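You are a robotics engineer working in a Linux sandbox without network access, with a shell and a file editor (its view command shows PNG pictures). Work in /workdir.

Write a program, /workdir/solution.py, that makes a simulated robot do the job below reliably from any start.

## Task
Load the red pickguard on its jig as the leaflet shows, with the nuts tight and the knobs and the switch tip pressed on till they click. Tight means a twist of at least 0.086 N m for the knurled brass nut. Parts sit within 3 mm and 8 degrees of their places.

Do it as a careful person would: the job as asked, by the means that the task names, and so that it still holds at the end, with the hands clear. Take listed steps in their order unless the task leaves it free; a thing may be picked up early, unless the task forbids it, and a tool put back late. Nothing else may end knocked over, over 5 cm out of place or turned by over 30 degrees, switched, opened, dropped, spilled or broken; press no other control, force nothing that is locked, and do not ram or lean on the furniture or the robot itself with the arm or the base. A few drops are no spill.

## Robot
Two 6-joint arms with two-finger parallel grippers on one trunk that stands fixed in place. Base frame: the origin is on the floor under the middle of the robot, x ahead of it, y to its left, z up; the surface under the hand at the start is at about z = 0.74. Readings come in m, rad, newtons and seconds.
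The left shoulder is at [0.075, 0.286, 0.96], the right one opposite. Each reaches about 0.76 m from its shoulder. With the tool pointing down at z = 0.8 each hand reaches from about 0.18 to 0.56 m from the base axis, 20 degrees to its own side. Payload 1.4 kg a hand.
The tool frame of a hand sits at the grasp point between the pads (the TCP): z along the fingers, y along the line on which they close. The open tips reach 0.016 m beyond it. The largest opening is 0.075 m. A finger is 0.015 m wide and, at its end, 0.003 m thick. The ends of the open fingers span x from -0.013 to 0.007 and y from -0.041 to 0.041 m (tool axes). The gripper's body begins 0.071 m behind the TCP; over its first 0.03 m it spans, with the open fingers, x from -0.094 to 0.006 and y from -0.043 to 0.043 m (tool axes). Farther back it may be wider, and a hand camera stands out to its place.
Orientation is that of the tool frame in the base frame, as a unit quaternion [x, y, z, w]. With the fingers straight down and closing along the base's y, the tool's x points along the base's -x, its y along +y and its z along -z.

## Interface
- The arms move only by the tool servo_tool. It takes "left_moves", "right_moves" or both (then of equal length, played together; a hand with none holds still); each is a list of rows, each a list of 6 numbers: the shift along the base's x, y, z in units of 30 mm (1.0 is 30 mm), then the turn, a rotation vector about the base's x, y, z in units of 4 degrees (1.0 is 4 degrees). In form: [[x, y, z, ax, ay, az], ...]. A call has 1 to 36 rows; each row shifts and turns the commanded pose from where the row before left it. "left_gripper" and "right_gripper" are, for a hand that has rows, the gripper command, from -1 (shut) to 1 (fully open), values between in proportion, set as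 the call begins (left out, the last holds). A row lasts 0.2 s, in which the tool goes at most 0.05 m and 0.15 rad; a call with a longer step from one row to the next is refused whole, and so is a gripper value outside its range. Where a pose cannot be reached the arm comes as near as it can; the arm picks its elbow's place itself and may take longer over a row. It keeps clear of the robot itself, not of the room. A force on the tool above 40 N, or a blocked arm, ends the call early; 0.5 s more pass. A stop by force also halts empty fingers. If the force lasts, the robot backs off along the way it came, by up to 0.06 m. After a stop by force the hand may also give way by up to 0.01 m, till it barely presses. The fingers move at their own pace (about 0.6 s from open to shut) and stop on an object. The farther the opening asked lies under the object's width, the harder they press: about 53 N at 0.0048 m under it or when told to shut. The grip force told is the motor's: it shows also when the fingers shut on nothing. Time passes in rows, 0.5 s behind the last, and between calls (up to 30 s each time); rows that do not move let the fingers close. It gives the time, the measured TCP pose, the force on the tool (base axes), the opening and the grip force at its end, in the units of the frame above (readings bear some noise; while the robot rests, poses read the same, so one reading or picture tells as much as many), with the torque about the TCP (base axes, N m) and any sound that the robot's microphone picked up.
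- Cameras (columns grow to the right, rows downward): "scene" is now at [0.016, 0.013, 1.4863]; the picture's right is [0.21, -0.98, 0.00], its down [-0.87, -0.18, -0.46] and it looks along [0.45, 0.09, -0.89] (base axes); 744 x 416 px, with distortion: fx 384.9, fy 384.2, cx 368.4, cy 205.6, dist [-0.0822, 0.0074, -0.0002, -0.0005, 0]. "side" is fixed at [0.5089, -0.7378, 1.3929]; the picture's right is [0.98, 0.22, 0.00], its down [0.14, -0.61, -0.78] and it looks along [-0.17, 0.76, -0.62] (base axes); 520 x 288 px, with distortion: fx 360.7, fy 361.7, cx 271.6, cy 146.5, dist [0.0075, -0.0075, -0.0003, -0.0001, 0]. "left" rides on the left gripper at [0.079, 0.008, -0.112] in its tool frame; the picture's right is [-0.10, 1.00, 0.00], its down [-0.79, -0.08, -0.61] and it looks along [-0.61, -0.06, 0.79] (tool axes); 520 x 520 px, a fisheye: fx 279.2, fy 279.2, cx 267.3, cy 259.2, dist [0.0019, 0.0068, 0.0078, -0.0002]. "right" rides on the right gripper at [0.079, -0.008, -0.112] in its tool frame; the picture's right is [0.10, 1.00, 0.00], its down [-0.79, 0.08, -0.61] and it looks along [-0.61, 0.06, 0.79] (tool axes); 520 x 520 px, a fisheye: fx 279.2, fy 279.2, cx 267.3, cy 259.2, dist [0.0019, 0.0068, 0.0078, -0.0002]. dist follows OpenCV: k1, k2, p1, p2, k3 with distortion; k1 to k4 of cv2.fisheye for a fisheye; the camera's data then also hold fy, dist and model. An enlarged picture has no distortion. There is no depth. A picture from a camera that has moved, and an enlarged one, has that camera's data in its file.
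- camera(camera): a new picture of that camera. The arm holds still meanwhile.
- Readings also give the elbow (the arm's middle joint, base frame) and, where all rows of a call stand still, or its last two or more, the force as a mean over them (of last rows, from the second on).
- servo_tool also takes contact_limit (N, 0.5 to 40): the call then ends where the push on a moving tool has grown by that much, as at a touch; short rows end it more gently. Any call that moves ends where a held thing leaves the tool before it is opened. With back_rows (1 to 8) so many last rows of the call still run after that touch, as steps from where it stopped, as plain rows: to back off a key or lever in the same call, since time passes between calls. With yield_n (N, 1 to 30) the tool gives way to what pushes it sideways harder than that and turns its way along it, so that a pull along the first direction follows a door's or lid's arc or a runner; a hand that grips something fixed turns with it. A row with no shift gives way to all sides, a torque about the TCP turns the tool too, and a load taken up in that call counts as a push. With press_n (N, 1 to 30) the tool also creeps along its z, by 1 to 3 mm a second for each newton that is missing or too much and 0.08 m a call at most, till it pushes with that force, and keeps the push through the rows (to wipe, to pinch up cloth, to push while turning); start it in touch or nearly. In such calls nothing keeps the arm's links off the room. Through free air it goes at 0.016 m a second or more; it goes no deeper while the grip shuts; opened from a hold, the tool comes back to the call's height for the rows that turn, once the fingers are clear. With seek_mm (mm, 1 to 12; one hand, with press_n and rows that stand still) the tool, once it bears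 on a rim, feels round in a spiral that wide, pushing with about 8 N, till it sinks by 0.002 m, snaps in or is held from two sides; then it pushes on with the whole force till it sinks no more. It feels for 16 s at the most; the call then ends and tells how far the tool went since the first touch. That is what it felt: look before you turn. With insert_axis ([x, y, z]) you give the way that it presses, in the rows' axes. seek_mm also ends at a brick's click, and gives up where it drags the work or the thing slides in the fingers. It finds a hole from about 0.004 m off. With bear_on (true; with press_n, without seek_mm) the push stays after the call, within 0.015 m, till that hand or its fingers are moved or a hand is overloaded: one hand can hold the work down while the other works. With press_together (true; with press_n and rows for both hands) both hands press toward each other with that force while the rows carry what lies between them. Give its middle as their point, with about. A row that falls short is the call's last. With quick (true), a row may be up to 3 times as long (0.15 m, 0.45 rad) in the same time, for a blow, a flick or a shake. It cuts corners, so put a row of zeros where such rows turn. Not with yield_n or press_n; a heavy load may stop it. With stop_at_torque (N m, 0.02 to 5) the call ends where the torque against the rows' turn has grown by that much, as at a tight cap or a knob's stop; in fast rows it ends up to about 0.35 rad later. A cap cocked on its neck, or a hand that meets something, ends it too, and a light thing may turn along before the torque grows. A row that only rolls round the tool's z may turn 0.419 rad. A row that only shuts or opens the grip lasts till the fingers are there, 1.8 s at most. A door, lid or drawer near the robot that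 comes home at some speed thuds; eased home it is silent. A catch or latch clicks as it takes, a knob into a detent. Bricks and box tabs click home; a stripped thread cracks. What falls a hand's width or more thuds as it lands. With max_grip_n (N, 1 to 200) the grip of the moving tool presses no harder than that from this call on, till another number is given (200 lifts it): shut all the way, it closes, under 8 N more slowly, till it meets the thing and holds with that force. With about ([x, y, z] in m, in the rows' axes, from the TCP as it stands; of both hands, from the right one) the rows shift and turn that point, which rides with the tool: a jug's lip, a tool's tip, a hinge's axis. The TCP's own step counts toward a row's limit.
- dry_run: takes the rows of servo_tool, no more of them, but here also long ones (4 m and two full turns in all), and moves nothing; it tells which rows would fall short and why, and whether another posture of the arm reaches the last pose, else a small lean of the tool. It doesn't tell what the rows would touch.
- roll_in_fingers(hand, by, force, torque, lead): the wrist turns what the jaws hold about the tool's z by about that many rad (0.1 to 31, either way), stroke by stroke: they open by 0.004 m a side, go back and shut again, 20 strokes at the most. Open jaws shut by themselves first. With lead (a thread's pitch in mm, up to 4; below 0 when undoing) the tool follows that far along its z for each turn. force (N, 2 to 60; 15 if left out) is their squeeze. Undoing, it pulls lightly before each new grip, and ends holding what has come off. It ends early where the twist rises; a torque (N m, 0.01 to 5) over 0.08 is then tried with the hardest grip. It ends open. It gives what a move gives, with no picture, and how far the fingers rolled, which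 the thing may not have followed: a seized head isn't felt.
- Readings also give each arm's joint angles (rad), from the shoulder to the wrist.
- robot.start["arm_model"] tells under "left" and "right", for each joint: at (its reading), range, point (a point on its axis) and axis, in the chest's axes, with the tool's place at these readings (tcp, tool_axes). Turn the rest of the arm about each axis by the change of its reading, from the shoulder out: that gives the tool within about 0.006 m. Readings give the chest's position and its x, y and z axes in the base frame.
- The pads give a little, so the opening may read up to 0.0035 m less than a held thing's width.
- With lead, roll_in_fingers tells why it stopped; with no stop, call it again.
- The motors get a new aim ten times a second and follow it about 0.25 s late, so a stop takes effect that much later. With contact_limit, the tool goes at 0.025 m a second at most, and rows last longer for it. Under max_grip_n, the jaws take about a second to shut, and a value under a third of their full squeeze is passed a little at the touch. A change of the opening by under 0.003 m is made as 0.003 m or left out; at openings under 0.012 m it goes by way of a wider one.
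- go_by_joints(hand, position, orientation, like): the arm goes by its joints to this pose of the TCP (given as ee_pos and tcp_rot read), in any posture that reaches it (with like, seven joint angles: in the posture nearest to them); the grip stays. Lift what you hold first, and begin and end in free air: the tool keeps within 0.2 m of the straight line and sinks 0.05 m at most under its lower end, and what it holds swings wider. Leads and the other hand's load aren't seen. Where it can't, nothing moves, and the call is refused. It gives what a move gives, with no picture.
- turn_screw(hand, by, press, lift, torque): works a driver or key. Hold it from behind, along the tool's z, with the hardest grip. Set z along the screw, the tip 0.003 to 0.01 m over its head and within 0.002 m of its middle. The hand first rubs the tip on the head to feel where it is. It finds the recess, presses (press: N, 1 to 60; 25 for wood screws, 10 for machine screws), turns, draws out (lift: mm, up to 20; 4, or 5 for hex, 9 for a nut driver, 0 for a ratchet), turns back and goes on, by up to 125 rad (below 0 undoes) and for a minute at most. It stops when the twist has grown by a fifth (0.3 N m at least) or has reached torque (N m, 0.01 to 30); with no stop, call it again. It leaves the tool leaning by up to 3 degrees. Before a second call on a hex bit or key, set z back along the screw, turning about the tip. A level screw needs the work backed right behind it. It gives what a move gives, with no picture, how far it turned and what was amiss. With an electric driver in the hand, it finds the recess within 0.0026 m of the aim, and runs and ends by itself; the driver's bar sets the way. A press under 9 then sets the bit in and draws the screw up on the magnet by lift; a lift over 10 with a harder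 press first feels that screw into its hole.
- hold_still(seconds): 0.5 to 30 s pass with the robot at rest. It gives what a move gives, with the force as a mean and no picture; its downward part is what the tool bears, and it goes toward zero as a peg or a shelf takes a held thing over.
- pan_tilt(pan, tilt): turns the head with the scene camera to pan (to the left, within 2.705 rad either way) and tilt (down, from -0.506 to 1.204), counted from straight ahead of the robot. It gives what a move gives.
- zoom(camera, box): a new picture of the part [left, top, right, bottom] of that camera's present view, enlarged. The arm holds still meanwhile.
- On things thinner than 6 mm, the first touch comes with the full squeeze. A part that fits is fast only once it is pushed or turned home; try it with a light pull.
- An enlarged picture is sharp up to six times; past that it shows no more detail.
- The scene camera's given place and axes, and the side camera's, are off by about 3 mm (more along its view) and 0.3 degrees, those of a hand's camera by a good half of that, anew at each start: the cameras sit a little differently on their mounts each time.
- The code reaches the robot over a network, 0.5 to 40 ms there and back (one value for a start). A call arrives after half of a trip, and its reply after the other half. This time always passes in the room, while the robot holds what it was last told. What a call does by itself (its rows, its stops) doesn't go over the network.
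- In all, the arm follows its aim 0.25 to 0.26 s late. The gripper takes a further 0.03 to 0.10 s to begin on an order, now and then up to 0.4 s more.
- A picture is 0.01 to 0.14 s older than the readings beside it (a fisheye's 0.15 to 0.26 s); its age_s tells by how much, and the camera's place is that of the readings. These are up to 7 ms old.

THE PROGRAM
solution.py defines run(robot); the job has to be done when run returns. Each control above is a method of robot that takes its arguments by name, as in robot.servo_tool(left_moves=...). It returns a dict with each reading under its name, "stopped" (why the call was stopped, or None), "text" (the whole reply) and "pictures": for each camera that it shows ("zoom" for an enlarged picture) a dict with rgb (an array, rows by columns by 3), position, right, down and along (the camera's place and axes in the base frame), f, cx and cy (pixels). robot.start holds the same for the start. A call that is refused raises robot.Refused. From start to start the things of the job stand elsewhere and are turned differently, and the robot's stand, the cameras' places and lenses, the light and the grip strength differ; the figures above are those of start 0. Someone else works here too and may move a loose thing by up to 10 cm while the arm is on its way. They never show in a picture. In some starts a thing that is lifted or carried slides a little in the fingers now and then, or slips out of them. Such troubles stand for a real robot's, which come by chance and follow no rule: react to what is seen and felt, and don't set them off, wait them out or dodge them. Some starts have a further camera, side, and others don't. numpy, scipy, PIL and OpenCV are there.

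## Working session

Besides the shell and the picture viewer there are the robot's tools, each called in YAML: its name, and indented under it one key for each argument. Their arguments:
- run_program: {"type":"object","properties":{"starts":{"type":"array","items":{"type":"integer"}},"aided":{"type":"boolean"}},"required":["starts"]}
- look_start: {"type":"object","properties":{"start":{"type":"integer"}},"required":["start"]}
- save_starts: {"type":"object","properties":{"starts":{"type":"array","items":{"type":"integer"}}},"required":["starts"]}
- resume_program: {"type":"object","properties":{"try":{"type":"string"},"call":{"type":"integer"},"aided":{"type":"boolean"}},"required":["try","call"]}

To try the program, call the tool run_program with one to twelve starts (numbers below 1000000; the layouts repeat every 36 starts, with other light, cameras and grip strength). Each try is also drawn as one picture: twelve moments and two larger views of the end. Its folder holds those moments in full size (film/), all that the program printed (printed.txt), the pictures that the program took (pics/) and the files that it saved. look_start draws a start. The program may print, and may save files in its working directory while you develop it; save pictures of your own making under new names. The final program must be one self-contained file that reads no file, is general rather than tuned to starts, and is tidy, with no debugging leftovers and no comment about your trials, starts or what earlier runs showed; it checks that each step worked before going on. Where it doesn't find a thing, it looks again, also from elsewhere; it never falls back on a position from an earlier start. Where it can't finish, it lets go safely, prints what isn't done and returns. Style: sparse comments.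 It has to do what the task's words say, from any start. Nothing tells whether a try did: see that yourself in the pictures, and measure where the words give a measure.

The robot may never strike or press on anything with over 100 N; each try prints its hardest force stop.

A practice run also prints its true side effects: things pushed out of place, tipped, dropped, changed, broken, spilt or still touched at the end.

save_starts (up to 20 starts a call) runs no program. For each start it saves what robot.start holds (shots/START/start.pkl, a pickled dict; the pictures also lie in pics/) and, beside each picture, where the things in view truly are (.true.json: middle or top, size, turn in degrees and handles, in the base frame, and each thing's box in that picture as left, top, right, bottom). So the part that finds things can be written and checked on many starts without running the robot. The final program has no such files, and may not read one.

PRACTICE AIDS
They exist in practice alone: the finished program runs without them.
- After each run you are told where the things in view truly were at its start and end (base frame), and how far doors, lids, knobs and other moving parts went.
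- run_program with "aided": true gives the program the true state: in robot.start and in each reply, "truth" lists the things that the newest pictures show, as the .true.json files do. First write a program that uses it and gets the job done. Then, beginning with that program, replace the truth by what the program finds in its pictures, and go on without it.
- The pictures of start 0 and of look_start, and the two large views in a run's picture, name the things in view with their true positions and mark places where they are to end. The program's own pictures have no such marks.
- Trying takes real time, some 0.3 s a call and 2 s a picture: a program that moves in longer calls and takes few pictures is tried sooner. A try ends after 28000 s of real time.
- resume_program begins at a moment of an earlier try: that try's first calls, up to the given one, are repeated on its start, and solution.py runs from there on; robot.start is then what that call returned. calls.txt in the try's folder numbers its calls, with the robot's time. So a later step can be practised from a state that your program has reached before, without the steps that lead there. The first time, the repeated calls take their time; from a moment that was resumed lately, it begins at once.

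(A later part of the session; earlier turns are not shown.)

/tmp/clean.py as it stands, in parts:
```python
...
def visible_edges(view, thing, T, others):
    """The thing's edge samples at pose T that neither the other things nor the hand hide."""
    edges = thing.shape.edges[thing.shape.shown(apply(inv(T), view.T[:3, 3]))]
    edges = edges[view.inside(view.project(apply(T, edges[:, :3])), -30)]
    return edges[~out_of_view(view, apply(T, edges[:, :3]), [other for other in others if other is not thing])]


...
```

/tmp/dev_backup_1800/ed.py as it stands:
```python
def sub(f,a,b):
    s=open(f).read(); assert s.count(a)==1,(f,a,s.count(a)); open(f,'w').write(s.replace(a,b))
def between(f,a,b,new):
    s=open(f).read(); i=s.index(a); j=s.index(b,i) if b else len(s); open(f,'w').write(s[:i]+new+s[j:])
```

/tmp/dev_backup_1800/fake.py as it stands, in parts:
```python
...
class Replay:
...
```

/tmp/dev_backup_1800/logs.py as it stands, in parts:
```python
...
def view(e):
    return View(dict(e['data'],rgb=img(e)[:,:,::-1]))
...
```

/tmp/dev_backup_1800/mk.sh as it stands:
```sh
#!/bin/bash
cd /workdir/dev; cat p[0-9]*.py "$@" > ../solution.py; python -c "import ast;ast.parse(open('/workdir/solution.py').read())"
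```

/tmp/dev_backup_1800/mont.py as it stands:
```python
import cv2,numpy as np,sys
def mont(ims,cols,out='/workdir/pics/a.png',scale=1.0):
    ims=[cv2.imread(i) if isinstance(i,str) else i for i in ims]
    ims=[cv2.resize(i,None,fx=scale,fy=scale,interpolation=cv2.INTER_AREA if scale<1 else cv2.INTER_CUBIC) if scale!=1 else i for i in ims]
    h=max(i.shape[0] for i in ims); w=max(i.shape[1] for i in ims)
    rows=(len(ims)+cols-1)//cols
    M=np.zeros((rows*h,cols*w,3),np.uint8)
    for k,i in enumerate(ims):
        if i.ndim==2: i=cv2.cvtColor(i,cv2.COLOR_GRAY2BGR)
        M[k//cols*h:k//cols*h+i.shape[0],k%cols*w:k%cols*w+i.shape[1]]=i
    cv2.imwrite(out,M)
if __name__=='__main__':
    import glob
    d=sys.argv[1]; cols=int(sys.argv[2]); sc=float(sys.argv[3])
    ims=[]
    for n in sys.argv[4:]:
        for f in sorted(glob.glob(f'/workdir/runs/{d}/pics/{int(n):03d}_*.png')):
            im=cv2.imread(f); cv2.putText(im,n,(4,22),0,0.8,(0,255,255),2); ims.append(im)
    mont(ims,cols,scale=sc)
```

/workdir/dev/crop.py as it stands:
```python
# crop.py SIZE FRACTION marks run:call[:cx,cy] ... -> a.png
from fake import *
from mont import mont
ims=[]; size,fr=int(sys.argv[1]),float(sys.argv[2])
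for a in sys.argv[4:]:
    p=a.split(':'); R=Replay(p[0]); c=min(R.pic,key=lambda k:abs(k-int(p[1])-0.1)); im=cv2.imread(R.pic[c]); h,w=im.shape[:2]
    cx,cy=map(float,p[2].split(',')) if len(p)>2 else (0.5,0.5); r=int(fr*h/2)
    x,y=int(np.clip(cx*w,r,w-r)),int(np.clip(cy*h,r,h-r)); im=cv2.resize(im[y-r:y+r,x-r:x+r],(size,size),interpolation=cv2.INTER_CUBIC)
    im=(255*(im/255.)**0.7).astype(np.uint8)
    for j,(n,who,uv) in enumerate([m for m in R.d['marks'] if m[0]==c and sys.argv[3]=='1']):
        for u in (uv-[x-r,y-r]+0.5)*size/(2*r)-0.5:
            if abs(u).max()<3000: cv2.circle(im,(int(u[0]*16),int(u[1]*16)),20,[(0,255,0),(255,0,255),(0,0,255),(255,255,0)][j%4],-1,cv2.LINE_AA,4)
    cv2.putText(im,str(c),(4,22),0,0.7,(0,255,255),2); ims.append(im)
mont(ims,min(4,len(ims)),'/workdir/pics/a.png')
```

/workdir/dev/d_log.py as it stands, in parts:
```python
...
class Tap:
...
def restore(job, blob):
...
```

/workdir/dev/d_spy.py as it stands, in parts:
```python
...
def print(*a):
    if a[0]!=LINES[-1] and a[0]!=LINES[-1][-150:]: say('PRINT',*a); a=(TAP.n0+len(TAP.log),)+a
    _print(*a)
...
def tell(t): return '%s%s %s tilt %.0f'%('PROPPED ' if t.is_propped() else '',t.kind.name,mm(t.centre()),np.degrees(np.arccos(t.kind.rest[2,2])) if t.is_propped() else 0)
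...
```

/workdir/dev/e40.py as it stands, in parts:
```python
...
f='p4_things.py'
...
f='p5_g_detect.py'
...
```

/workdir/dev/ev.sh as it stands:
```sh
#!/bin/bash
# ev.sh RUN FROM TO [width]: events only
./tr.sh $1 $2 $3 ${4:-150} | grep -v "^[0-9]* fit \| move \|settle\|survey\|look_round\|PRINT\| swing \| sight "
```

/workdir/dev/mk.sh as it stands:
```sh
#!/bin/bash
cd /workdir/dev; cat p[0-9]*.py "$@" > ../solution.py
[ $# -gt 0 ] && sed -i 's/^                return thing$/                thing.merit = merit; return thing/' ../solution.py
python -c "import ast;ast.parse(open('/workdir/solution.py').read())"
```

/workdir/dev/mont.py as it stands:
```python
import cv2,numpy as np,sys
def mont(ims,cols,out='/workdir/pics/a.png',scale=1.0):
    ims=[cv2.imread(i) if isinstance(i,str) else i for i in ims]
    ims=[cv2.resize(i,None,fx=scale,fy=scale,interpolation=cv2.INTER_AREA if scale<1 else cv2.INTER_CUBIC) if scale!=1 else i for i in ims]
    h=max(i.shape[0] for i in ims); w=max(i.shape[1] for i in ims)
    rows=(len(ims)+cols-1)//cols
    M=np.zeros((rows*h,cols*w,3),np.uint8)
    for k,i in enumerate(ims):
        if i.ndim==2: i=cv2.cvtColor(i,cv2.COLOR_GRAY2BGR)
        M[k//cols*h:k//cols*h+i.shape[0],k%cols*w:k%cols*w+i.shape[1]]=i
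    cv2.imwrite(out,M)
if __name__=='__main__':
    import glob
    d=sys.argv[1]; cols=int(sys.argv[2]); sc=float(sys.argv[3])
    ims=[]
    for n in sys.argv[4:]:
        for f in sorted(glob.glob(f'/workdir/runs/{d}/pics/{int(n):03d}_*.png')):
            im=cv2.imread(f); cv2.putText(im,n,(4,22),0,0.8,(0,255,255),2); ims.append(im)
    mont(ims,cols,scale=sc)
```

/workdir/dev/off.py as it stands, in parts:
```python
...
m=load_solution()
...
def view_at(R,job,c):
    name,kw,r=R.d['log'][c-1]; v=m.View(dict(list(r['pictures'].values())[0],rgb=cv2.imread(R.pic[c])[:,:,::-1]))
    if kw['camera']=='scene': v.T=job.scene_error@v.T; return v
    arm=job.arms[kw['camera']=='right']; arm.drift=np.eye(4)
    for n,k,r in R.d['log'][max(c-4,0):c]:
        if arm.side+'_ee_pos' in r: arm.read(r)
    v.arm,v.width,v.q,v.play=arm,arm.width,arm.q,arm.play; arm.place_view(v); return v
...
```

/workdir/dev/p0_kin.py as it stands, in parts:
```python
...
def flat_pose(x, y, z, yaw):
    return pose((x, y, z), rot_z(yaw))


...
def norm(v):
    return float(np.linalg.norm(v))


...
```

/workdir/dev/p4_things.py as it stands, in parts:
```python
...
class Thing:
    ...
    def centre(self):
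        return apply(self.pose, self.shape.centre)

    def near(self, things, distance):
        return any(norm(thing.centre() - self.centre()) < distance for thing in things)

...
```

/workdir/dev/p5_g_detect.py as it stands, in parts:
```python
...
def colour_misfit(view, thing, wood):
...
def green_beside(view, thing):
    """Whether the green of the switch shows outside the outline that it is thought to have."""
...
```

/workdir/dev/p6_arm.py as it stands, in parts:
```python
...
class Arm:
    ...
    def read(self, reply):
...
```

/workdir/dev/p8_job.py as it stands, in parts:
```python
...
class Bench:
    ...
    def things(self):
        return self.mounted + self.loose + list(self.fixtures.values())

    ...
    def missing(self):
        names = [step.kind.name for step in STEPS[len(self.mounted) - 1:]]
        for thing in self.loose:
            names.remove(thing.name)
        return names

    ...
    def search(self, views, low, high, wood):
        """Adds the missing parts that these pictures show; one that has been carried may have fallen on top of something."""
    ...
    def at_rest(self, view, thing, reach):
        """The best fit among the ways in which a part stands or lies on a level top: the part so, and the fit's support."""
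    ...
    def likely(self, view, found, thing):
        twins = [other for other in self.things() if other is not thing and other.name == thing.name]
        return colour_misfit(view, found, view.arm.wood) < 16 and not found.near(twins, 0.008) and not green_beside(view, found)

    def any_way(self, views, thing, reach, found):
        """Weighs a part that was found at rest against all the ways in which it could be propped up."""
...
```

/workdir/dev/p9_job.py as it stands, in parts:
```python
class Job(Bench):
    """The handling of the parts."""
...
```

```bash
cd /workdir/dev && ./mk.sh d_log.py d_spy.py d_main.py && cat off.py t92.py && ./ev.sh 045_start58 1440 1560 150 && grep -n "def visible_edges" -A16 p5_find.py
```

```text
from fake import *
from mont import mont
import time
m=load_solution()
def state(run,call):
    R=Replay(run); m.TAP=m.Tap(R); m.LINES.append(''); job=m.Job(m.TAP); m.restore(job,R.d['saved'][max(k for k in R.d['saved'] if k<=call)]); return R,job
def view_at(R,job,c):
    name,kw,r=R.d['log'][c-1]; v=m.View(dict(list(r['pictures'].values())[0],rgb=cv2.imread(R.pic[c])[:,:,::-1]))
    if kw['camera']=='scene': v.T=job.scene_error@v.T; return v
    arm=job.arms[kw['camera']=='right']; arm.drift=np.eye(4)
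    for n,k,r in R.d['log'][max(c-4,0):c]:
        if arm.side+'_ee_pos' in r: arm.read(r)
    v.arm,v.width,v.q,v.play=arm,arm.width,arm.q,arm.play; arm.place_view(v); return v
def drawn(v,things,others=(),size=450):
    im=cv2.resize(np.ascontiguousarray(v.rgb[:,:,::-1]),None,fx=size/v.w,fy=size/v.w,interpolation=cv2.INTER_AREA)
    for j,t in enumerate(things):
        for u in (v.project(m.apply(t.pose,m.visible_edges(v,t,t.pose,list(others))[:,:3]))+0.5)*size/v.w-0.5:
            cv2.circle(im,(int(u[0]*16),int(u[1]*16)),14,[(0,255,0),(255,0,255),(0,0,255)][j%3],-1,cv2.LINE_AA,4)
    return im
from off import *
import numpy as np,re,sys
ims=[]
for run in sys.argv[1:]:
    L=open(f'/workdir/runs/{run}/trace.txt').read().split('\n'); R=None
    for i,l in enumerate(L):
        if ' any_way ' not in l: continue
        b=int(l.split()[0]); a=b-3
        if R is None: R=Replay(run)
        if R.d['log'][a-1][0]!='zoom': 
            a=max(c for c in range(b-8,b) if R.d['log'][c-1][0]=='zoom')
        m.TAP=m.Tap(R); m.LINES.append(''); job=m.Job(m.TAP); m.restore(job,R.d['saved'][max(k for k in R.d['saved'] if k<=b)])
        old=re.sub(r'\s+',' ',l.split('(0)')[1]); p=np.array(eval(re.search(r'\[.*?\]',old).group()))/1000
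        name=[n for n in ('switch tip','switch','coil','cover','pot','knob','nut') if n in old][0]
        kind=[k for k in m.PARTS if k.name==name][0]
        same=sorted([t for t in job.loose if t.name==name],key=lambda t:np.linalg.norm(t.centre()-p))
        if same and (np.linalg.norm(same[0].centre()-p)<0.03 or name not in job.missing()): job.loose.remove(same[0])
        t=m.Thing(kind,m.flat_pose(p[0],p[1],0.74,0)); job.loose.append(t)
        va,vb=view_at(R,job,a),view_at(R,job,b)
        f,s=job.at_rest(va,t,0.014); f,s=job.any_way([va,vb],t,0.014,f)
        print(run,b,old,'=>',m.tell(f),'%.2f'%s,flush=True)
1441 see_held sup 0.68 n 57 [-1.7,0.1,2.9] [0.2,0.1,-0.0]
1445 feel True 0.7,0.7,1.4 -0.8,-1.1,-2.9 [0.1,1.2,0.3]
1446 descend (1) f 1.5 above 0.1 z 12.8 F [-0.1,0.4,1.9] 
1447 see_held sup 0.72 n 59 [-0.1,0.1,0.1] [-0.2,0.0,-0.0]
1448 descend (1) f 5 above 0.8 z 11.6 F [0.6,0.6,7.8] 
1449 ! servo_tool heard: snap
1449 descend (1) f 9 above 0.7 z 10.3 F [-0.9,1.3,10.6] snap
1451 grip (1) 29.1
1453 check_seated (1) SEATED knob [0.3,-0.6,-0.6] [0.0,0.0,0.0]
1453 STEP 18 switch tip
1456 at_rest (0) lying switch tip [263.6,-14.2,746.5] tilt 0 sup 0.71
1456 inspect (3) lying switch tip [263.6,-14.2,740.6] 20
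1458 grip (1) 0.0
1462 bear True 0.0 [263.0,-35.5,742.0] [-1.2,-0.4,0.3]
1463 bear True 0.0 [262.8,-26.0,741.9] [0.2,-1.3,0.4]
1464 bear True 0.0 [262.9,-13.1,741.3] [-0.8,-1.0,0.0]
1468 at_rest (0) lying switch tip [258.3,3.6,746.3] tilt 0 sup 0.71
1468 inspect (3) lying switch tip [258.3,3.6,740.4] 24
1468 slide (12) SLID
1470 grip (1) 0.0
1474 bear True 0.0 [259.1,24.6,742.3] [0.1,0.5,-0.6]
1475 bear True 0.0 [258.9,14.2,742.3] [0.5,0.9,-1.0]
1476 bear True 0.0 [257.9,3.3,742.6] [0.6,1.8,-1.0]
1480 at_rest (0) lying switch tip [260.5,-8.7,746.0] tilt 0 sup 0.70
1480 inspect (3) lying switch tip [260.5,-8.7,740.1] 14
1480 slide (12) SLID
1482 grip (1) 0.0
1486 bear True 0.0 [263.9,-29.0,743.3] [0.2,0.4,0.3]
1487 bear True 0.0 [264.0,-16.0,742.7] [-0.3,-1.8,0.4]
1488 bear True 0.0 [264.9,-1.5,742.3] [-0.2,-1.2,-0.3]
1489 bear True 0.0 [265.0,13.7,742.4] [0.1,-1.6,0.3]
1490 bear True 0.0 [264.7,28.4,742.9] [-0.5,-0.6,1.0]
1491 bear True 0.0 [263.9,43.0,742.3] [0.1,-1.0,-0.3]
1492 bear True 0.0 [263.7,58.3,742.2] [-1.4,-1.9,1.0]
1496 at_rest (0) lying switch tip [285.0,84.1,745.9] tilt 0 sup 0.64
1496 inspect (3) lying switch tip [285.0,84.1,740.0] -167
1496 slide (16) SLID
1496 FAILED Failed('the switch tip is out of reach') 
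1507 STEP 18 switch tip
1510 at_rest (0) lying switch tip [284.5,89.9,775.9] tilt 0 sup 0.37
1513 at_rest (0) switch tip [281.6,82.3,778.4] tilt 0 sup 0.34
1513 any_way (0) PROPPED switch tip [281.2,91.7,755.8] tilt 170 sup 0.60
1513 inspect (6) switch tip [281.2,91.7,746.8] 0
1513 FAILED Failed('the switch tip is out of reach') 
1524 STEP 18 switch tip
1527 at_rest (0) switch tip [281.2,90.7,778.4] tilt 0 sup 0.45
1530 at_rest (0) switch tip [281.2,90.7,778.4] tilt 0 sup 0.46
1530 any_way (0) PROPPED switch tip [280.3,87.0,760.7] tilt 88 sup 0.57
1530 inspect (6) switch tip [280.3,87.0,754.6] 0
1530 FAILED Failed('the switch tip is out of reach') 
1541 STEP 18 switch tip
1544 at_rest (0) switch tip [281.4,90.8,778.4] tilt 0 sup 0.41
1547 at_rest (0) switch tip [281.4,90.8,778.4] tilt 0 sup 0.41
1547 any_way (0) PROPPED switch tip [281.1,90.2,754.2] tilt 6 sup 0.66
1547 inspect (6) switch tip [281.1,90.2,745.4] -0
1547 FAILED Failed('the switch tip is out of reach') 
1558 STEP 18 switch tip
16:def visible_edges(view, thing, T, others):
17-    """The thing's edge samples at pose T that neither the other things nor the hand hide."""
18-    edges = thing.shape.edges[thing.shape.shown(apply(inv(T), view.T[:3, 3]))]
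19-    edges = edges[view.inside(view.project(apply(T, edges[:, :3])), -30)]
20-    return edges[~out_of_view(view, apply(T, edges[:, :3]), [other for other in others if other is not thing])]
21-
22-
23-def by_its_board(view, pot, things, span):
24-    """A pot's pose, turned about the shaft to where the brown of its board shows; a hidden board keeps its heading."""
25-    grid = np.mgrid[-22:22:0.4, -22:22:0.4].reshape(2, -1).T
26-    grid = grid[np.abs(np.linalg.norm(grid, axis=1) - 17) < 4.5]
27-    pts = apply(pot.pose, raised(grid, 10.7) * MM)
28-    seen = ~out_of_view(view, pts, [pot] + things) & view.inside(view.project(pts))
29-    if not seen.any():
30-        return pot.pose
31-    miss = (view.sample(view.project(pts[seen]), tones(view, 0.7)) - view.arm.wood - (-0.6, 0.04, 0.09)) / (0.45, 0.12, 0.04)
32-    brown, (x, y) = np.exp(-0.5 * (miss ** 2).sum(1)) - 0.35, grid[seen].T
```

```bash
cd /workdir/dev && python - <<'E'
from ed import *
between('p8_job.py','    def likely(','    def any_way(','''    def likely(self, view, found, thing):
        """Whether a find has the part's colour, and is neither a twin of it nor buried in something else."""
        others = [other for other in self.things() if other is not thing]
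        shown, whole = (len(visible_edges(view, found, found.pose, hiding)) for hiding in (others, []))
        return (shown > 0.5 * whole and colour_misfit(view, found, view.arm.wood) < 16 and not green_beside(view, found)
                and not found.near([other for other in others if other.name == thing.name], 0.008))

''')
E
./mk.sh d_log.py d_spy.py d_main.py; cat > t93.py <<'E'
from off import *
import numpy as np,re,sys
for run in sys.argv[1:]:
    L=open(f'/workdir/runs/{run}/trace.txt').read().split('\n'); R=None; out=[]
    for i,l in enumerate(L):
        if ' at_rest ' not in l or 'tilt' not in l: continue
        if i+1<len(L) and ' any_way ' in ' '.join(L[i:i+1]): continue
        b=int(l.split()[0])
        if R is None: R=Replay(run)
        if R.d['log'][b-1][0]!='zoom': continue
        m.TAP=m.Tap(R); m.LINES.append(''); job=m.Job(m.TAP); m.restore(job,R.d['saved'][max(k for k in R.d['saved'] if k<=b)])
        old=re.sub(r'\s+',' ',l.split('(0)')[1]); p=np.array(eval(re.search(r'\[.*?\]',old).group()))/1000
        name=[n for n in ('switch tip','switch','coil','cover','pot','knob','nut') if n in old][0]
        kind=[k for k in m.PARTS if k.name==name][0]
        same=sorted([t for t in job.loose if t.name==name],key=lambda t:np.linalg.norm(t.centre()-p))
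        if same and (np.linalg.norm(same[0].centre()-p)<0.03 or name not in job.missing()): job.loose.remove(same[0])
        t=m.Thing(kind,m.flat_pose(p[0],p[1],0.74,0)); job.loose.append(t)
        v=view_at(R,job,b); f,s=job.at_rest(v,t,0.01)
        o=[x for x in job.things() if x is not t]
        fr=len(m.visible_edges(v,f,f.pose,o))/max(1,len(m.visible_edges(v,f,f.pose,[])))
        if fr<0.9 or abs(s-float(old.split('sup')[1].split()[0]))>0.12: print(run,b,old,'=>',m.tell(f),'%.2f'%s,'shown %.2f'%fr,flush=True)
E
timeout 550 python t93.py 045_start58 045_start59 045_start252 2>&1 | cut -c1-190
```

```text
045_start58 1496  lying switch tip [285.0, 84.1, 745.9] tilt 0 sup 0.64 => switch tip [280.3, 87.1, 778.6] tilt 0 0.46 shown 1.00
045_start59 2086  knob [433.8, -167.7, 749.1] tilt 0 sup 0.40 => knob [433.8, -167.3, 749.5] tilt 0 0.54 shown 1.00
045_start59 2092  knob [433.9, -168.1, 749.2] tilt 0 sup 0.39 => knob [433.8, -167.5, 749.5] tilt 0 0.60 shown 1.00
```

```bash
cd /workdir/dev && sed -n 60,120p p7_plan.py | cut -c1-170; sed -n 134,306p p7_plan.py | cut -c1-170
```

```text
        pts, root = hand_in(poses, openings), ARM_ROOT[arm.side]
        outside = np.maximum(SLAB_LOW - pts, pts - SLAB_HIGH)
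        slab = np.linalg.norm(np.maximum(outside, 0), axis=-1) + np.minimum(outside.max(-1), 0)
        ahead = np.c_[np.cos(q[:, 0]), np.sin(q[:, 0]), np.zeros(len(q))][:, None]
        shoulder, lean = root + 0.02 * ahead, q[:, 1, None, None]
        elbow = shoulder + UPPER * (np.sin(lean) * ahead + np.cos(lean) * [0, 0, 1])
        limbs = np.minimum(from_line(pts, root - [0, 0, 0.1], root - [0, 0, 0.04]) - 0.052, from_line(pts, shoulder, elbow) - 0.046)
        return np.minimum(slab, limbs).min(1)

    opening, gaps = np.broadcast_to(opening, len(tools)), np.full(len(tools), 0.1)
    q, near = np.nan_to_num(arm.rough_joints(tools)), np.flatnonzero(tools[:, 0, 3] < 0.38)
    gaps[near] = gaps_of(tools[near], q[near], opening[near])
    near = np.flatnonzero((gaps > 0) & (gaps < 0.035))
    if len(near):
        gaps[near] = np.minimum(gaps[near], gaps_of(np.array([fk(arm.side, row) for row in q[near]]), q[near], opening[near]))
    return gaps


TUCKED = ([0.35, 1.55, 1.0], [0.0, 1.55, 1.4])
PARKED = {"left": np.array([1.9, 0.2, 1.55, 1.39, 0, 0]), "right": np.array([-1.9, 0.2, 1.55, 1.39, 0, 0])}


def finger_pose(point, direction, lean):
    """The tool's pose with its lowest corner at point's height and the fingertips' middle over point."""
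    R = rot_y(-lean) @ DOWN
    side = np.c_[FINGER_SIDE[:, 0], np.zeros(len(FINGER_SIDE)), FINGER_SIDE[:, 1]] @ R.T
    rim = np.vstack([np.linspace(side[i - 1], side[i], 60) for i in range(3)])
    tip = rim[rim[:, 2] < rim[:, 2].min() + 3.5]
    turn = rot_z(direction - PI / 2)
    return pose(point - turn @ [(tip[:, 0].min() + tip[:, 0].max()) / 2, 0, tip[:, 2].min()] * MM, turn @ R)


Grasps = namedtuple("Grasps", "poses widths costs")


def grasps_of(kind, awkward):
    """Tool poses in the axes of a part."""
    # The pickguard's horn needs a hand that leans, so that the pads lie on its straight edges.
    rows, (best, weight) = [], (0.42, 4.0) if kind is GUARD else (-0.05, 1.4 if kind is NUT else 0.8)
    for grip in kind.grips:
        for direction, place, lean in product(np.radians(grip.directions), grip.places, LEANS):
            cost = grip.cost + 0.01 * norm(np.subtract(place, grip.places[0])) + weight * (lean - best) ** 2
            far_out = not -0.53 < lean < 0.88
            if awkward or (grip.cost < 1 and not far_out):
                # Leaning back, the heels of the pads would catch a pot's body.
                heel = 7 * max(-np.sin(lean), 0) * (kind is POT)
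                rows.append((finger_pose(np.r_[place, grip.tips + heel] * MM, direction, lean), grip.width * MM, cost + 0.7 * far_out))
    if not rows:
        raise Failed("the %s can't be grasped as it lies" % kind.name)
    return Grasps(*map(np.array, zip(*rows)))


def gape(width):
    return np.minimum(width + np.minimum(0.005 + width / 2, 0.014), FULL_OPENING)


def stretch(q):
    """How near the elbow is to straight, where small moves come out badly."""
    return np.maximum(1.0 - q[..., 2], 0) + 10 * np.maximum(0.66 - q[..., 2], 0)




def ease(arm, tools, openings, relief, rise=HOVER, least_bend=0.68):
    """The cost of bringing the hand down to each of these poses; infinite where it can't be done."""
    shape = tools.shape[:-2]
    tools, opening = tools.reshape(-1, 4, 4), np.broadcast_to(openings, shape).ravel()
    above = hovering(tools, rise)
    q = arm.rough_joints(tools)
    margin = np.minimum(joint_margin(q), joint_margin(arm.rough_joints(above)))
    cost = np.full(len(tools), np.inf)
    for chunk in np.array_split(np.flatnonzero((margin > 0.035) & (q[:, 2] > least_bend)), 1 + len(tools) // 4000):
        chunk = chunk[relief.room(tools[chunk], opening[chunk]) > -0.0005]
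        gap = np.minimum(body_gap(arm, tools[chunk], opening[chunk]), body_gap(arm, above[chunk], opening[chunk])) - arm.wary
        tight = relief.room(tools[chunk], opening[chunk], 6) < -0.0005
        cost[chunk] = (np.where(gap > 0.005, 0, np.inf) + 40 * np.maximum(0.02 - gap, 0) + 0.6 * tight
                       + blind(tools[chunk], rise) + 5 * np.maximum(0.2 - margin[chunk], 0) + 2 * stretch(q[chunk]))
    return cost.reshape(shape)


Leg = namedtuple("Leg", "arm grasp width cost goal final")


def plan_legs(arms, grasps, start, goals, spots, relief, last=None, depth=3):
    """The cheapest first carry on the way from start to one of the goals, by way of spots on the table.

    last(arm, grasps) gives an extra cost for each goal and grasp of the final carry."""
    def costs(poses):
        return np.array([ease(arm, poses[:, None] @ grasps.poses, gape(grasps.widths), relief) for arm in arms])

    at_start = costs(start[None])[:, 0]
    if not np.isfinite(at_start).any():
        return None
    useful = np.isfinite(at_start).any(0) | (grasps.costs < 1.2)
    at_start, grasps = at_start[:, useful], Grasps(*(column[useful] for column in grasps))
    at_goal = costs(goals) + (np.array([last(arm, grasps) for arm in arms]) if last else 0)
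    finish = at_goal.min(1) + grasps.costs + grasps.costs ** 2
    direct = at_start + finish
    a, g = np.unravel_index(direct.argmin(), direct.shape)
    best = (direct[a, g], Leg(arms[a], *(column[g] for column in grasps), goals[at_goal[a, :, g].argmin()], True))
    if best[0] > 1.0 and len(spots):
        at_spot = costs(spots) + 0.5 * grasps.costs
        remaining = (at_spot + finish[:, None]).min((0, 2))
        for _ in range(depth - 2):
            onward = (at_spot + remaining[:, None]).min(1)
            remaining = np.minimum(remaining, 1.2 + (at_spot + onward[:, None]).min((0, 2)))
        total = 1.2 + at_start[:, None] + at_spot + remaining[:, None]
        a, s, g = np.unravel_index(total.argmin(), total.shape)
        if total[a, s, g] < best[0]:
            best = (total[a, s, g], Leg(arms[a], *(column[g] for column in grasps), spots[s], False))
    return best[1] if np.isfinite(best[0]) else None


def random_tools(n, most_lean):
    tools = np.tile(np.eye(4), (n, 1, 1))
    angles = np.random.default_rng(1).uniform([-PI, 0, -PI], [PI, most_lean, PI], (n, 3))
    tools[:, :3, :3] = Rotation.from_euler("ZYZ", angles).as_matrix() @ DOWN
    return tools


def slides(arms, thing, relief, edge):
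    """The shifts that keep a part on the bench and clear of the rest, each with the cost of grasping it there."""
    T, grasps = thing.pose, grasps_of(thing.kind, thing.is_propped())
    outline, lengths = apply(T, thing.shape.edges[::3, :3]), np.arange(0, 0.09, 0.005)
    for way in raised(ring(1, 24), 0):
        crowd = (np.abs(relief.height(outline + lengths[:, None, None] * way, 3) - relief.height(T[:3, 3], 0)) > 0.002).mean(1)
        inside = T[0, 3] + lengths * way[0] > min(edge + 0.05, T[0, 3]) - 0.001
        free = np.cumprod(inside & (crowd <= np.minimum.accumulate(crowd) + 0.02)).sum()
        for length in lengths[4:free:3]:
            end = shifted(T, length * way)
            tools = np.array([turned(end, a, end[:3, 3]) for a in (-0.3, 0, 0.3)])[:, None] @ grasps.poses
            grasping = np.min([ease(arm, tools, gape(grasps.widths), relief) + grasps.costs for arm in arms], (0, 2))
            far = min(norm((end[:3, 3] - ARM_ROOT[arm.side])[:2]) for arm in arms)
            yield np.minimum(grasping, 3).mean() + 8 * max(far - 0.56, 0) + 3 * length, length * way


def hooks(arm, thing, own, way):
    """Poses of the shut hand, sunk in behind a part; how deep each catches it, and how far off its middle."""
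    tools, rng = random_tools(60000, 1.3), np.random.default_rng(3)
    corners, side = apply(thing.pose, thing.shape.corners), np.cross([0, 0, 1], way)
    aside = rng.uniform(-0.4, 0.4, len(tools)) * np.ptp(corners @ side)
    behind = rng.uniform(-0.6, 1, len(tools)) * (np.ptp(corners @ way) / 2 + 0.016)
    tools[:, :3, 3] = thing.centre() + np.outer(aside, side) - np.outer(behind, way) - tools[:, :3, :3] @ FINGERTIP
    keep = np.flatnonzero(joint_margin(arm.rough_joints(tools)) > 0)[:5000]
    tools, aside = tools[keep], aside[keep]
    tools[:, 2, 3] -= np.minimum(own.room(tools, 0, 1), own.room(pose(0.002 * way) @ tools, 0, 1)) - 0.0005
    depth = -own.room(pose(0.012 * way) @ tools, 0, 1)
    return tools[depth > 0.001], depth[depth > 0.001], np.abs(aside[depth > 0.001])


def plan_slide(arms, thing, relief, edge):
    """The arm, the pose in which its shut fingers catch behind a part, how deep, and the shift that brings it within reach."""
    own, options = Relief(np.full_like(relief.heights, apply(thing.pose, thing.shape.corners)[:, 2].min()), [thing]), []
    for rank, (cost, shift) in enumerate(sorted(slides(arms, thing, relief, edge), key=lambda option: option[0])[:40]):
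        if options and rank > 7:
            break
        for arm in arms:
            tools, depth, aside = hooks(arm, thing, own, unit(shift))
            along_way = np.array([pose(s * shift) for s in (0, 0.5, 1.1)])[:, None] @ tools
            costs = cost + ease(arm, along_way, 0.0, relief, least_bend=0).max(0) + 0.004 / depth + 50 * aside + tools[:, 2, 2]
            if np.isfinite(costs).any():
                options.append((costs.min(), arm, tools[costs.argmin()], depth[costs.argmin()], shift))
    if not options:
        raise Failed("the %s is out of reach" % thing.name)
    return min(options, key=lambda option: option[0])[1:]


def longest_stroke(arms, axis, opening, relief, near, failures):
    """The arm, first pose and angle of the longest clockwise turn of the fingertips about a point."""
    angles, options, rng = np.arange(0, -4 * PI, -0.07), [], np.random.default_rng(failures)
    for lean in np.radians([0, 12, 22, 32, 42]):
        first = finger_pose(axis, 0.0, lean)
        tools = np.array([turned(first, a, axis) for a in angles])
        for arm in arms:
            q = arm.rough_joints(tools)
            free = np.isfinite(ease(arm, tools, opening, relief, 0.006)) & (joint_margin(q) > 0.07)
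            for start, end in np.flatnonzero(np.diff(np.r_[0, free, 0])).reshape(-1, 2):
                merit = 0.4 * (arm is near) - 1.5 * lean + rng.uniform(0, 0.5 * failures) - angles[end - 1]
                options += [(merit + angles[i] - 10 * stretch(q[i]), arm, tools[i], angles[i] - angles[end - 1]) for i in range(start, end - 12)]
    if not options:
        raise Failed("no hand can turn the nut")
    return max(options, key=lambda option: option[0])[1:]


def route(arm, goal, relief, opening, load=None):
    """Joint values from where the arm is to goal, over whatever stands between; load is points in the tool's axes."""
    def lifted(q, rise, pulls=(0.0, 0.3, -0.5, 0.8)):
        T = arm.tool(q)
        inward, least = unit(np.r_[ARM_ROOT[arm.side][:2] - T[:2, 3], 0]), min(gap(q, q), 0.012) - 0.001
        for aside in [inward * pull for pull in pulls] + [[0.6, 0, 0], [1.2, 0, 0]]:
            raised_q = arm.rough_joints(shifted(T, rise * np.add(aside, [0, 0, 1]))) - arm.rough_joints(T) + q
            if joint_margin(raised_q) > 0.02 and gap(q, raised_q) > least:
                return raised_q
        return q

    def passed(a, b):
        return np.array([arm.tool(a + (b - a) * s) for s in np.linspace(0, 1, int(np.abs(b - a).max() / 0.025) + 2)])

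    def gap(a, b):
        return body_gap(arm, passed(a, b), opening).min()

    def spare(a, b):
        tools = passed(a, b)
        near_end = np.linalg.norm(tools[:, None, :2, 3] - ends, axis=-1).min(1) < 0.012
        room = body_gap(arm, tools, opening).min()
        for part, spread in ((tools[near_end], 1), (tools[~near_end], 8)):
            room = min(room, relief.room(part, opening, spread).min(initial=1))
            if load is not None:
                pts = np.einsum("nij,pj->npi", part[:, :3, :3], load) + part[:, None, :3, 3]
                room = min(room, (pts[..., 2] - relief.height(pts, spread)).min(initial=1))
        return room

    def ways():
        for rise in (0, 0.012, 0.025, 0.045, 0.07, 0.1, 0.14):
            yield [lifted(arm.q, rise), lifted(goal, rise)]
        lifts = ((0.025, (0, 0.3, -0.5)), (0.07, (0, 0.3, -0.5)), (0.14, (0, 0.3, -0.5)), (0.05, (1.5, 0)), (0.1, (1, 0)))
        for (rise, pulls), tuck in product(lifts, TUCKED):
            a, b = lifted(arm.q, rise, pulls), lifted(goal, rise, pulls)
            first, last = (np.r_[q[0], tuck, q[4:]] for q in (a, b))
            yield from ([a, b], [a, (first + last) / 2, b], [a, first, last, b])

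    ends, best = np.array([arm.tool()[:2, 3], arm.tool(goal)[:2, 3]]), (-np.inf, None)
    given = min(spare(arm.q, arm.q), spare(goal, goal))
    for way in ways():
        room = min(spare(a, b) for a, b in zip(way, way[1:]))
        if room > best[0] + 0.001 and min(spare(arm.q, way[0]), spare(way[-1], goal)) > min(given, 0.004) - 0.002:
            best = (room, way)
        if best[0] > 0.012:
            break
    if best[0] < 0:
        raise Failed("there is no clear way for the %s arm" % arm.side)
    stops = [arm.q] + best[1] + [goal]
    return [q for a, b in zip(stops, stops[1:]) if np.abs(b - a).max() > 1e-4
            for q in eased(a, b, arm.side, float(np.clip(gap(a, b), 0.007, 0.035)))] or [goal]
```

```bash
cd /workdir/dev && python crop.py 360 1.0 0 045_start58:1496 045_start59:1521 045_start59:1524 045_start59:1548 045_start59:1551 045_start59:1577 045_start59:1580 045_start59:2068
```

```text
(no output)
```

View /workdir/pics/a.png

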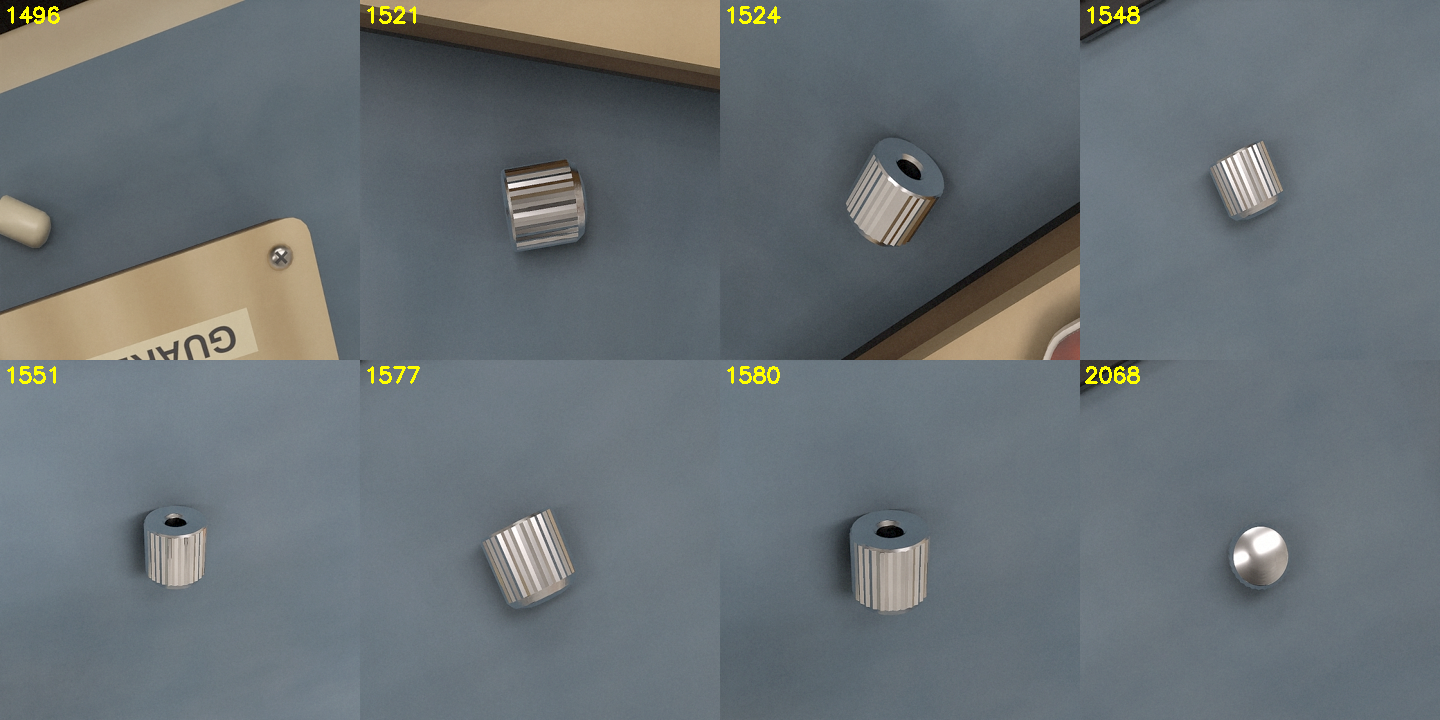

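```bash
cd /workdir/dev && sed -n 88,141p p2_shape.py | cut -c1-160; grep -n "def tones" -A10 p*.py | cut -c1-160; grep -n "def sample" -A8 p1_cam.py; cd ../runs; grep -c "at_rest.*knob" 04[1-5]_start*/trace.txt | grep -v ":0"
```

```text
    """A convex body as the planes round it, from its corners in mm."""

    def __init__(self, corners):
        self.corners = np.reshape(corners, (-1, 3)) * MM
        planes = np.unique(ConvexHull(self.corners).equations.round(7), axis=0)
        self.normals, self.offsets = planes[:, :3], -planes[:, 3]

    def distance(self, pts):
        return (pts @ self.normals.T - self.offsets).max(-1)

    def hides(self, eye, pts, grow=-0.00005):
        depth = self.offsets + grow - pts @ self.normals.T
        speed = (eye - pts) @ self.normals.T
        speed[np.abs(speed) < 1e-12] = 1e-12
        t = depth / speed
        return np.where(speed < 0, t, 0).max(1, initial=0) < np.where(speed > 0, t, 1).min(1, initial=1)


class Shape:
    """A thing's convex bodies with the edges that a camera can see on it; bulk only takes up room."""

    def __init__(self, bodies, marks=(), bulk=(), step=2.0, creases=True):
        self.solids = [Solid(body) for body in list(bodies) + list(bulk)]
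        self.marks = list(marks)
        self.edges = np.vstack([body_edges(body, step, creases) for body in bodies] + self.marks)
        self.measure()

    def measure(self):
        self.corners = np.vstack([solid.corners for solid in self.solids])
        self.centre = (self.corners.min(0) + self.corners.max(0)) / 2
        self.radius = np.linalg.norm(self.corners - self.centre, axis=1).max()

    def moved(self, T):
        shape = copy(self)
        shape.solids = [Solid(apply(T, solid.corners) / MM) for solid in self.solids]
        shape.edges = self.edges.copy()
        for k in (0, 3, 7, 10):
            shape.edges[:, k:k + 3] = self.edges[:, k:k + 3] @ T[:3, :3].T + (k == 0) * T[:3, 3]
        shape.measure()
        return shape

    def hides(self, eye, pts, grow=-0.00005):
        hidden = np.zeros(len(pts), bool)
        near = np.linalg.norm(np.cross(unit(pts - eye), self.centre - eye), axis=1) < self.radius + 0.002
        if near.any():
            hidden[near] = np.any([solid.hides(eye, pts[near], grow) for solid in self.solids], 0)
        return hidden

    def shown(self, eye):
        """Which edge samples can be seen from this point in the shape's own axes."""
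        e = self.edges
        one, two = (((eye - e[:, :3]) * e[:, k:k + 3]).sum(1) > 0 for k in (7, 10))
        keep = np.flatnonzero((one != two) | (one & (e[:, 13] > 0)))
        return keep[~self.hides(eye, e[keep, :3])]
p3_fit.py:3:def tones(view, blur):
p3_fit.py-4-    """Smoothed brightness and two colour differences, on a scale where equal ratios count alike."""
p3_fit.py-5-    cache = view.__dict__.setdefault("tones", {})
p3_fit.py-6-    if blur not in cache:
p3_fit.py-7-        image = np.log(cv2.GaussianBlur(view.rgb.astype(np.float32), (0, 0), blur) + 25)
p3_fit.py-8-        mix = np.array([[0.33, 0.42, 0.25], [0.8, 0, -0.8], [0.5, -1.0, 0.5]], np.float32)
p3_fit.py-9-        cache[blur] = cv2.transform(image, mix)
p3_fit.py-10-    return cache[blur]
p3_fit.py-11-
p3_fit.py-12-
p3_fit.py-13-def image_edges(view, C, samples):
45:    def sample(self, uv, image=None):
46-        uv = np.asarray(uv, np.float32)
47-        grid = uv if uv.ndim == 3 else uv[None]
48-        out = cv2.remap(self.rgb if image is None else image, grid[..., 0], grid[..., 1],
49-                        cv2.INTER_LINEAR, borderMode=cv2.BORDER_REPLICATE)
50-        return out if uv.ndim == 3 else out[0]
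51-
52-
53-def level_view(views, z, low, high, cell):
041_start125/trace.txt:1
041_start146/trace.txt:26
041_start149/trace.txt:2
041_start151/trace.txt:4
041_start152/trace.txt:2
042_start188/trace.txt:2
044_start23/trace.txt:1
045_start252/trace.txt:2
045_start59/trace.txt:19
```

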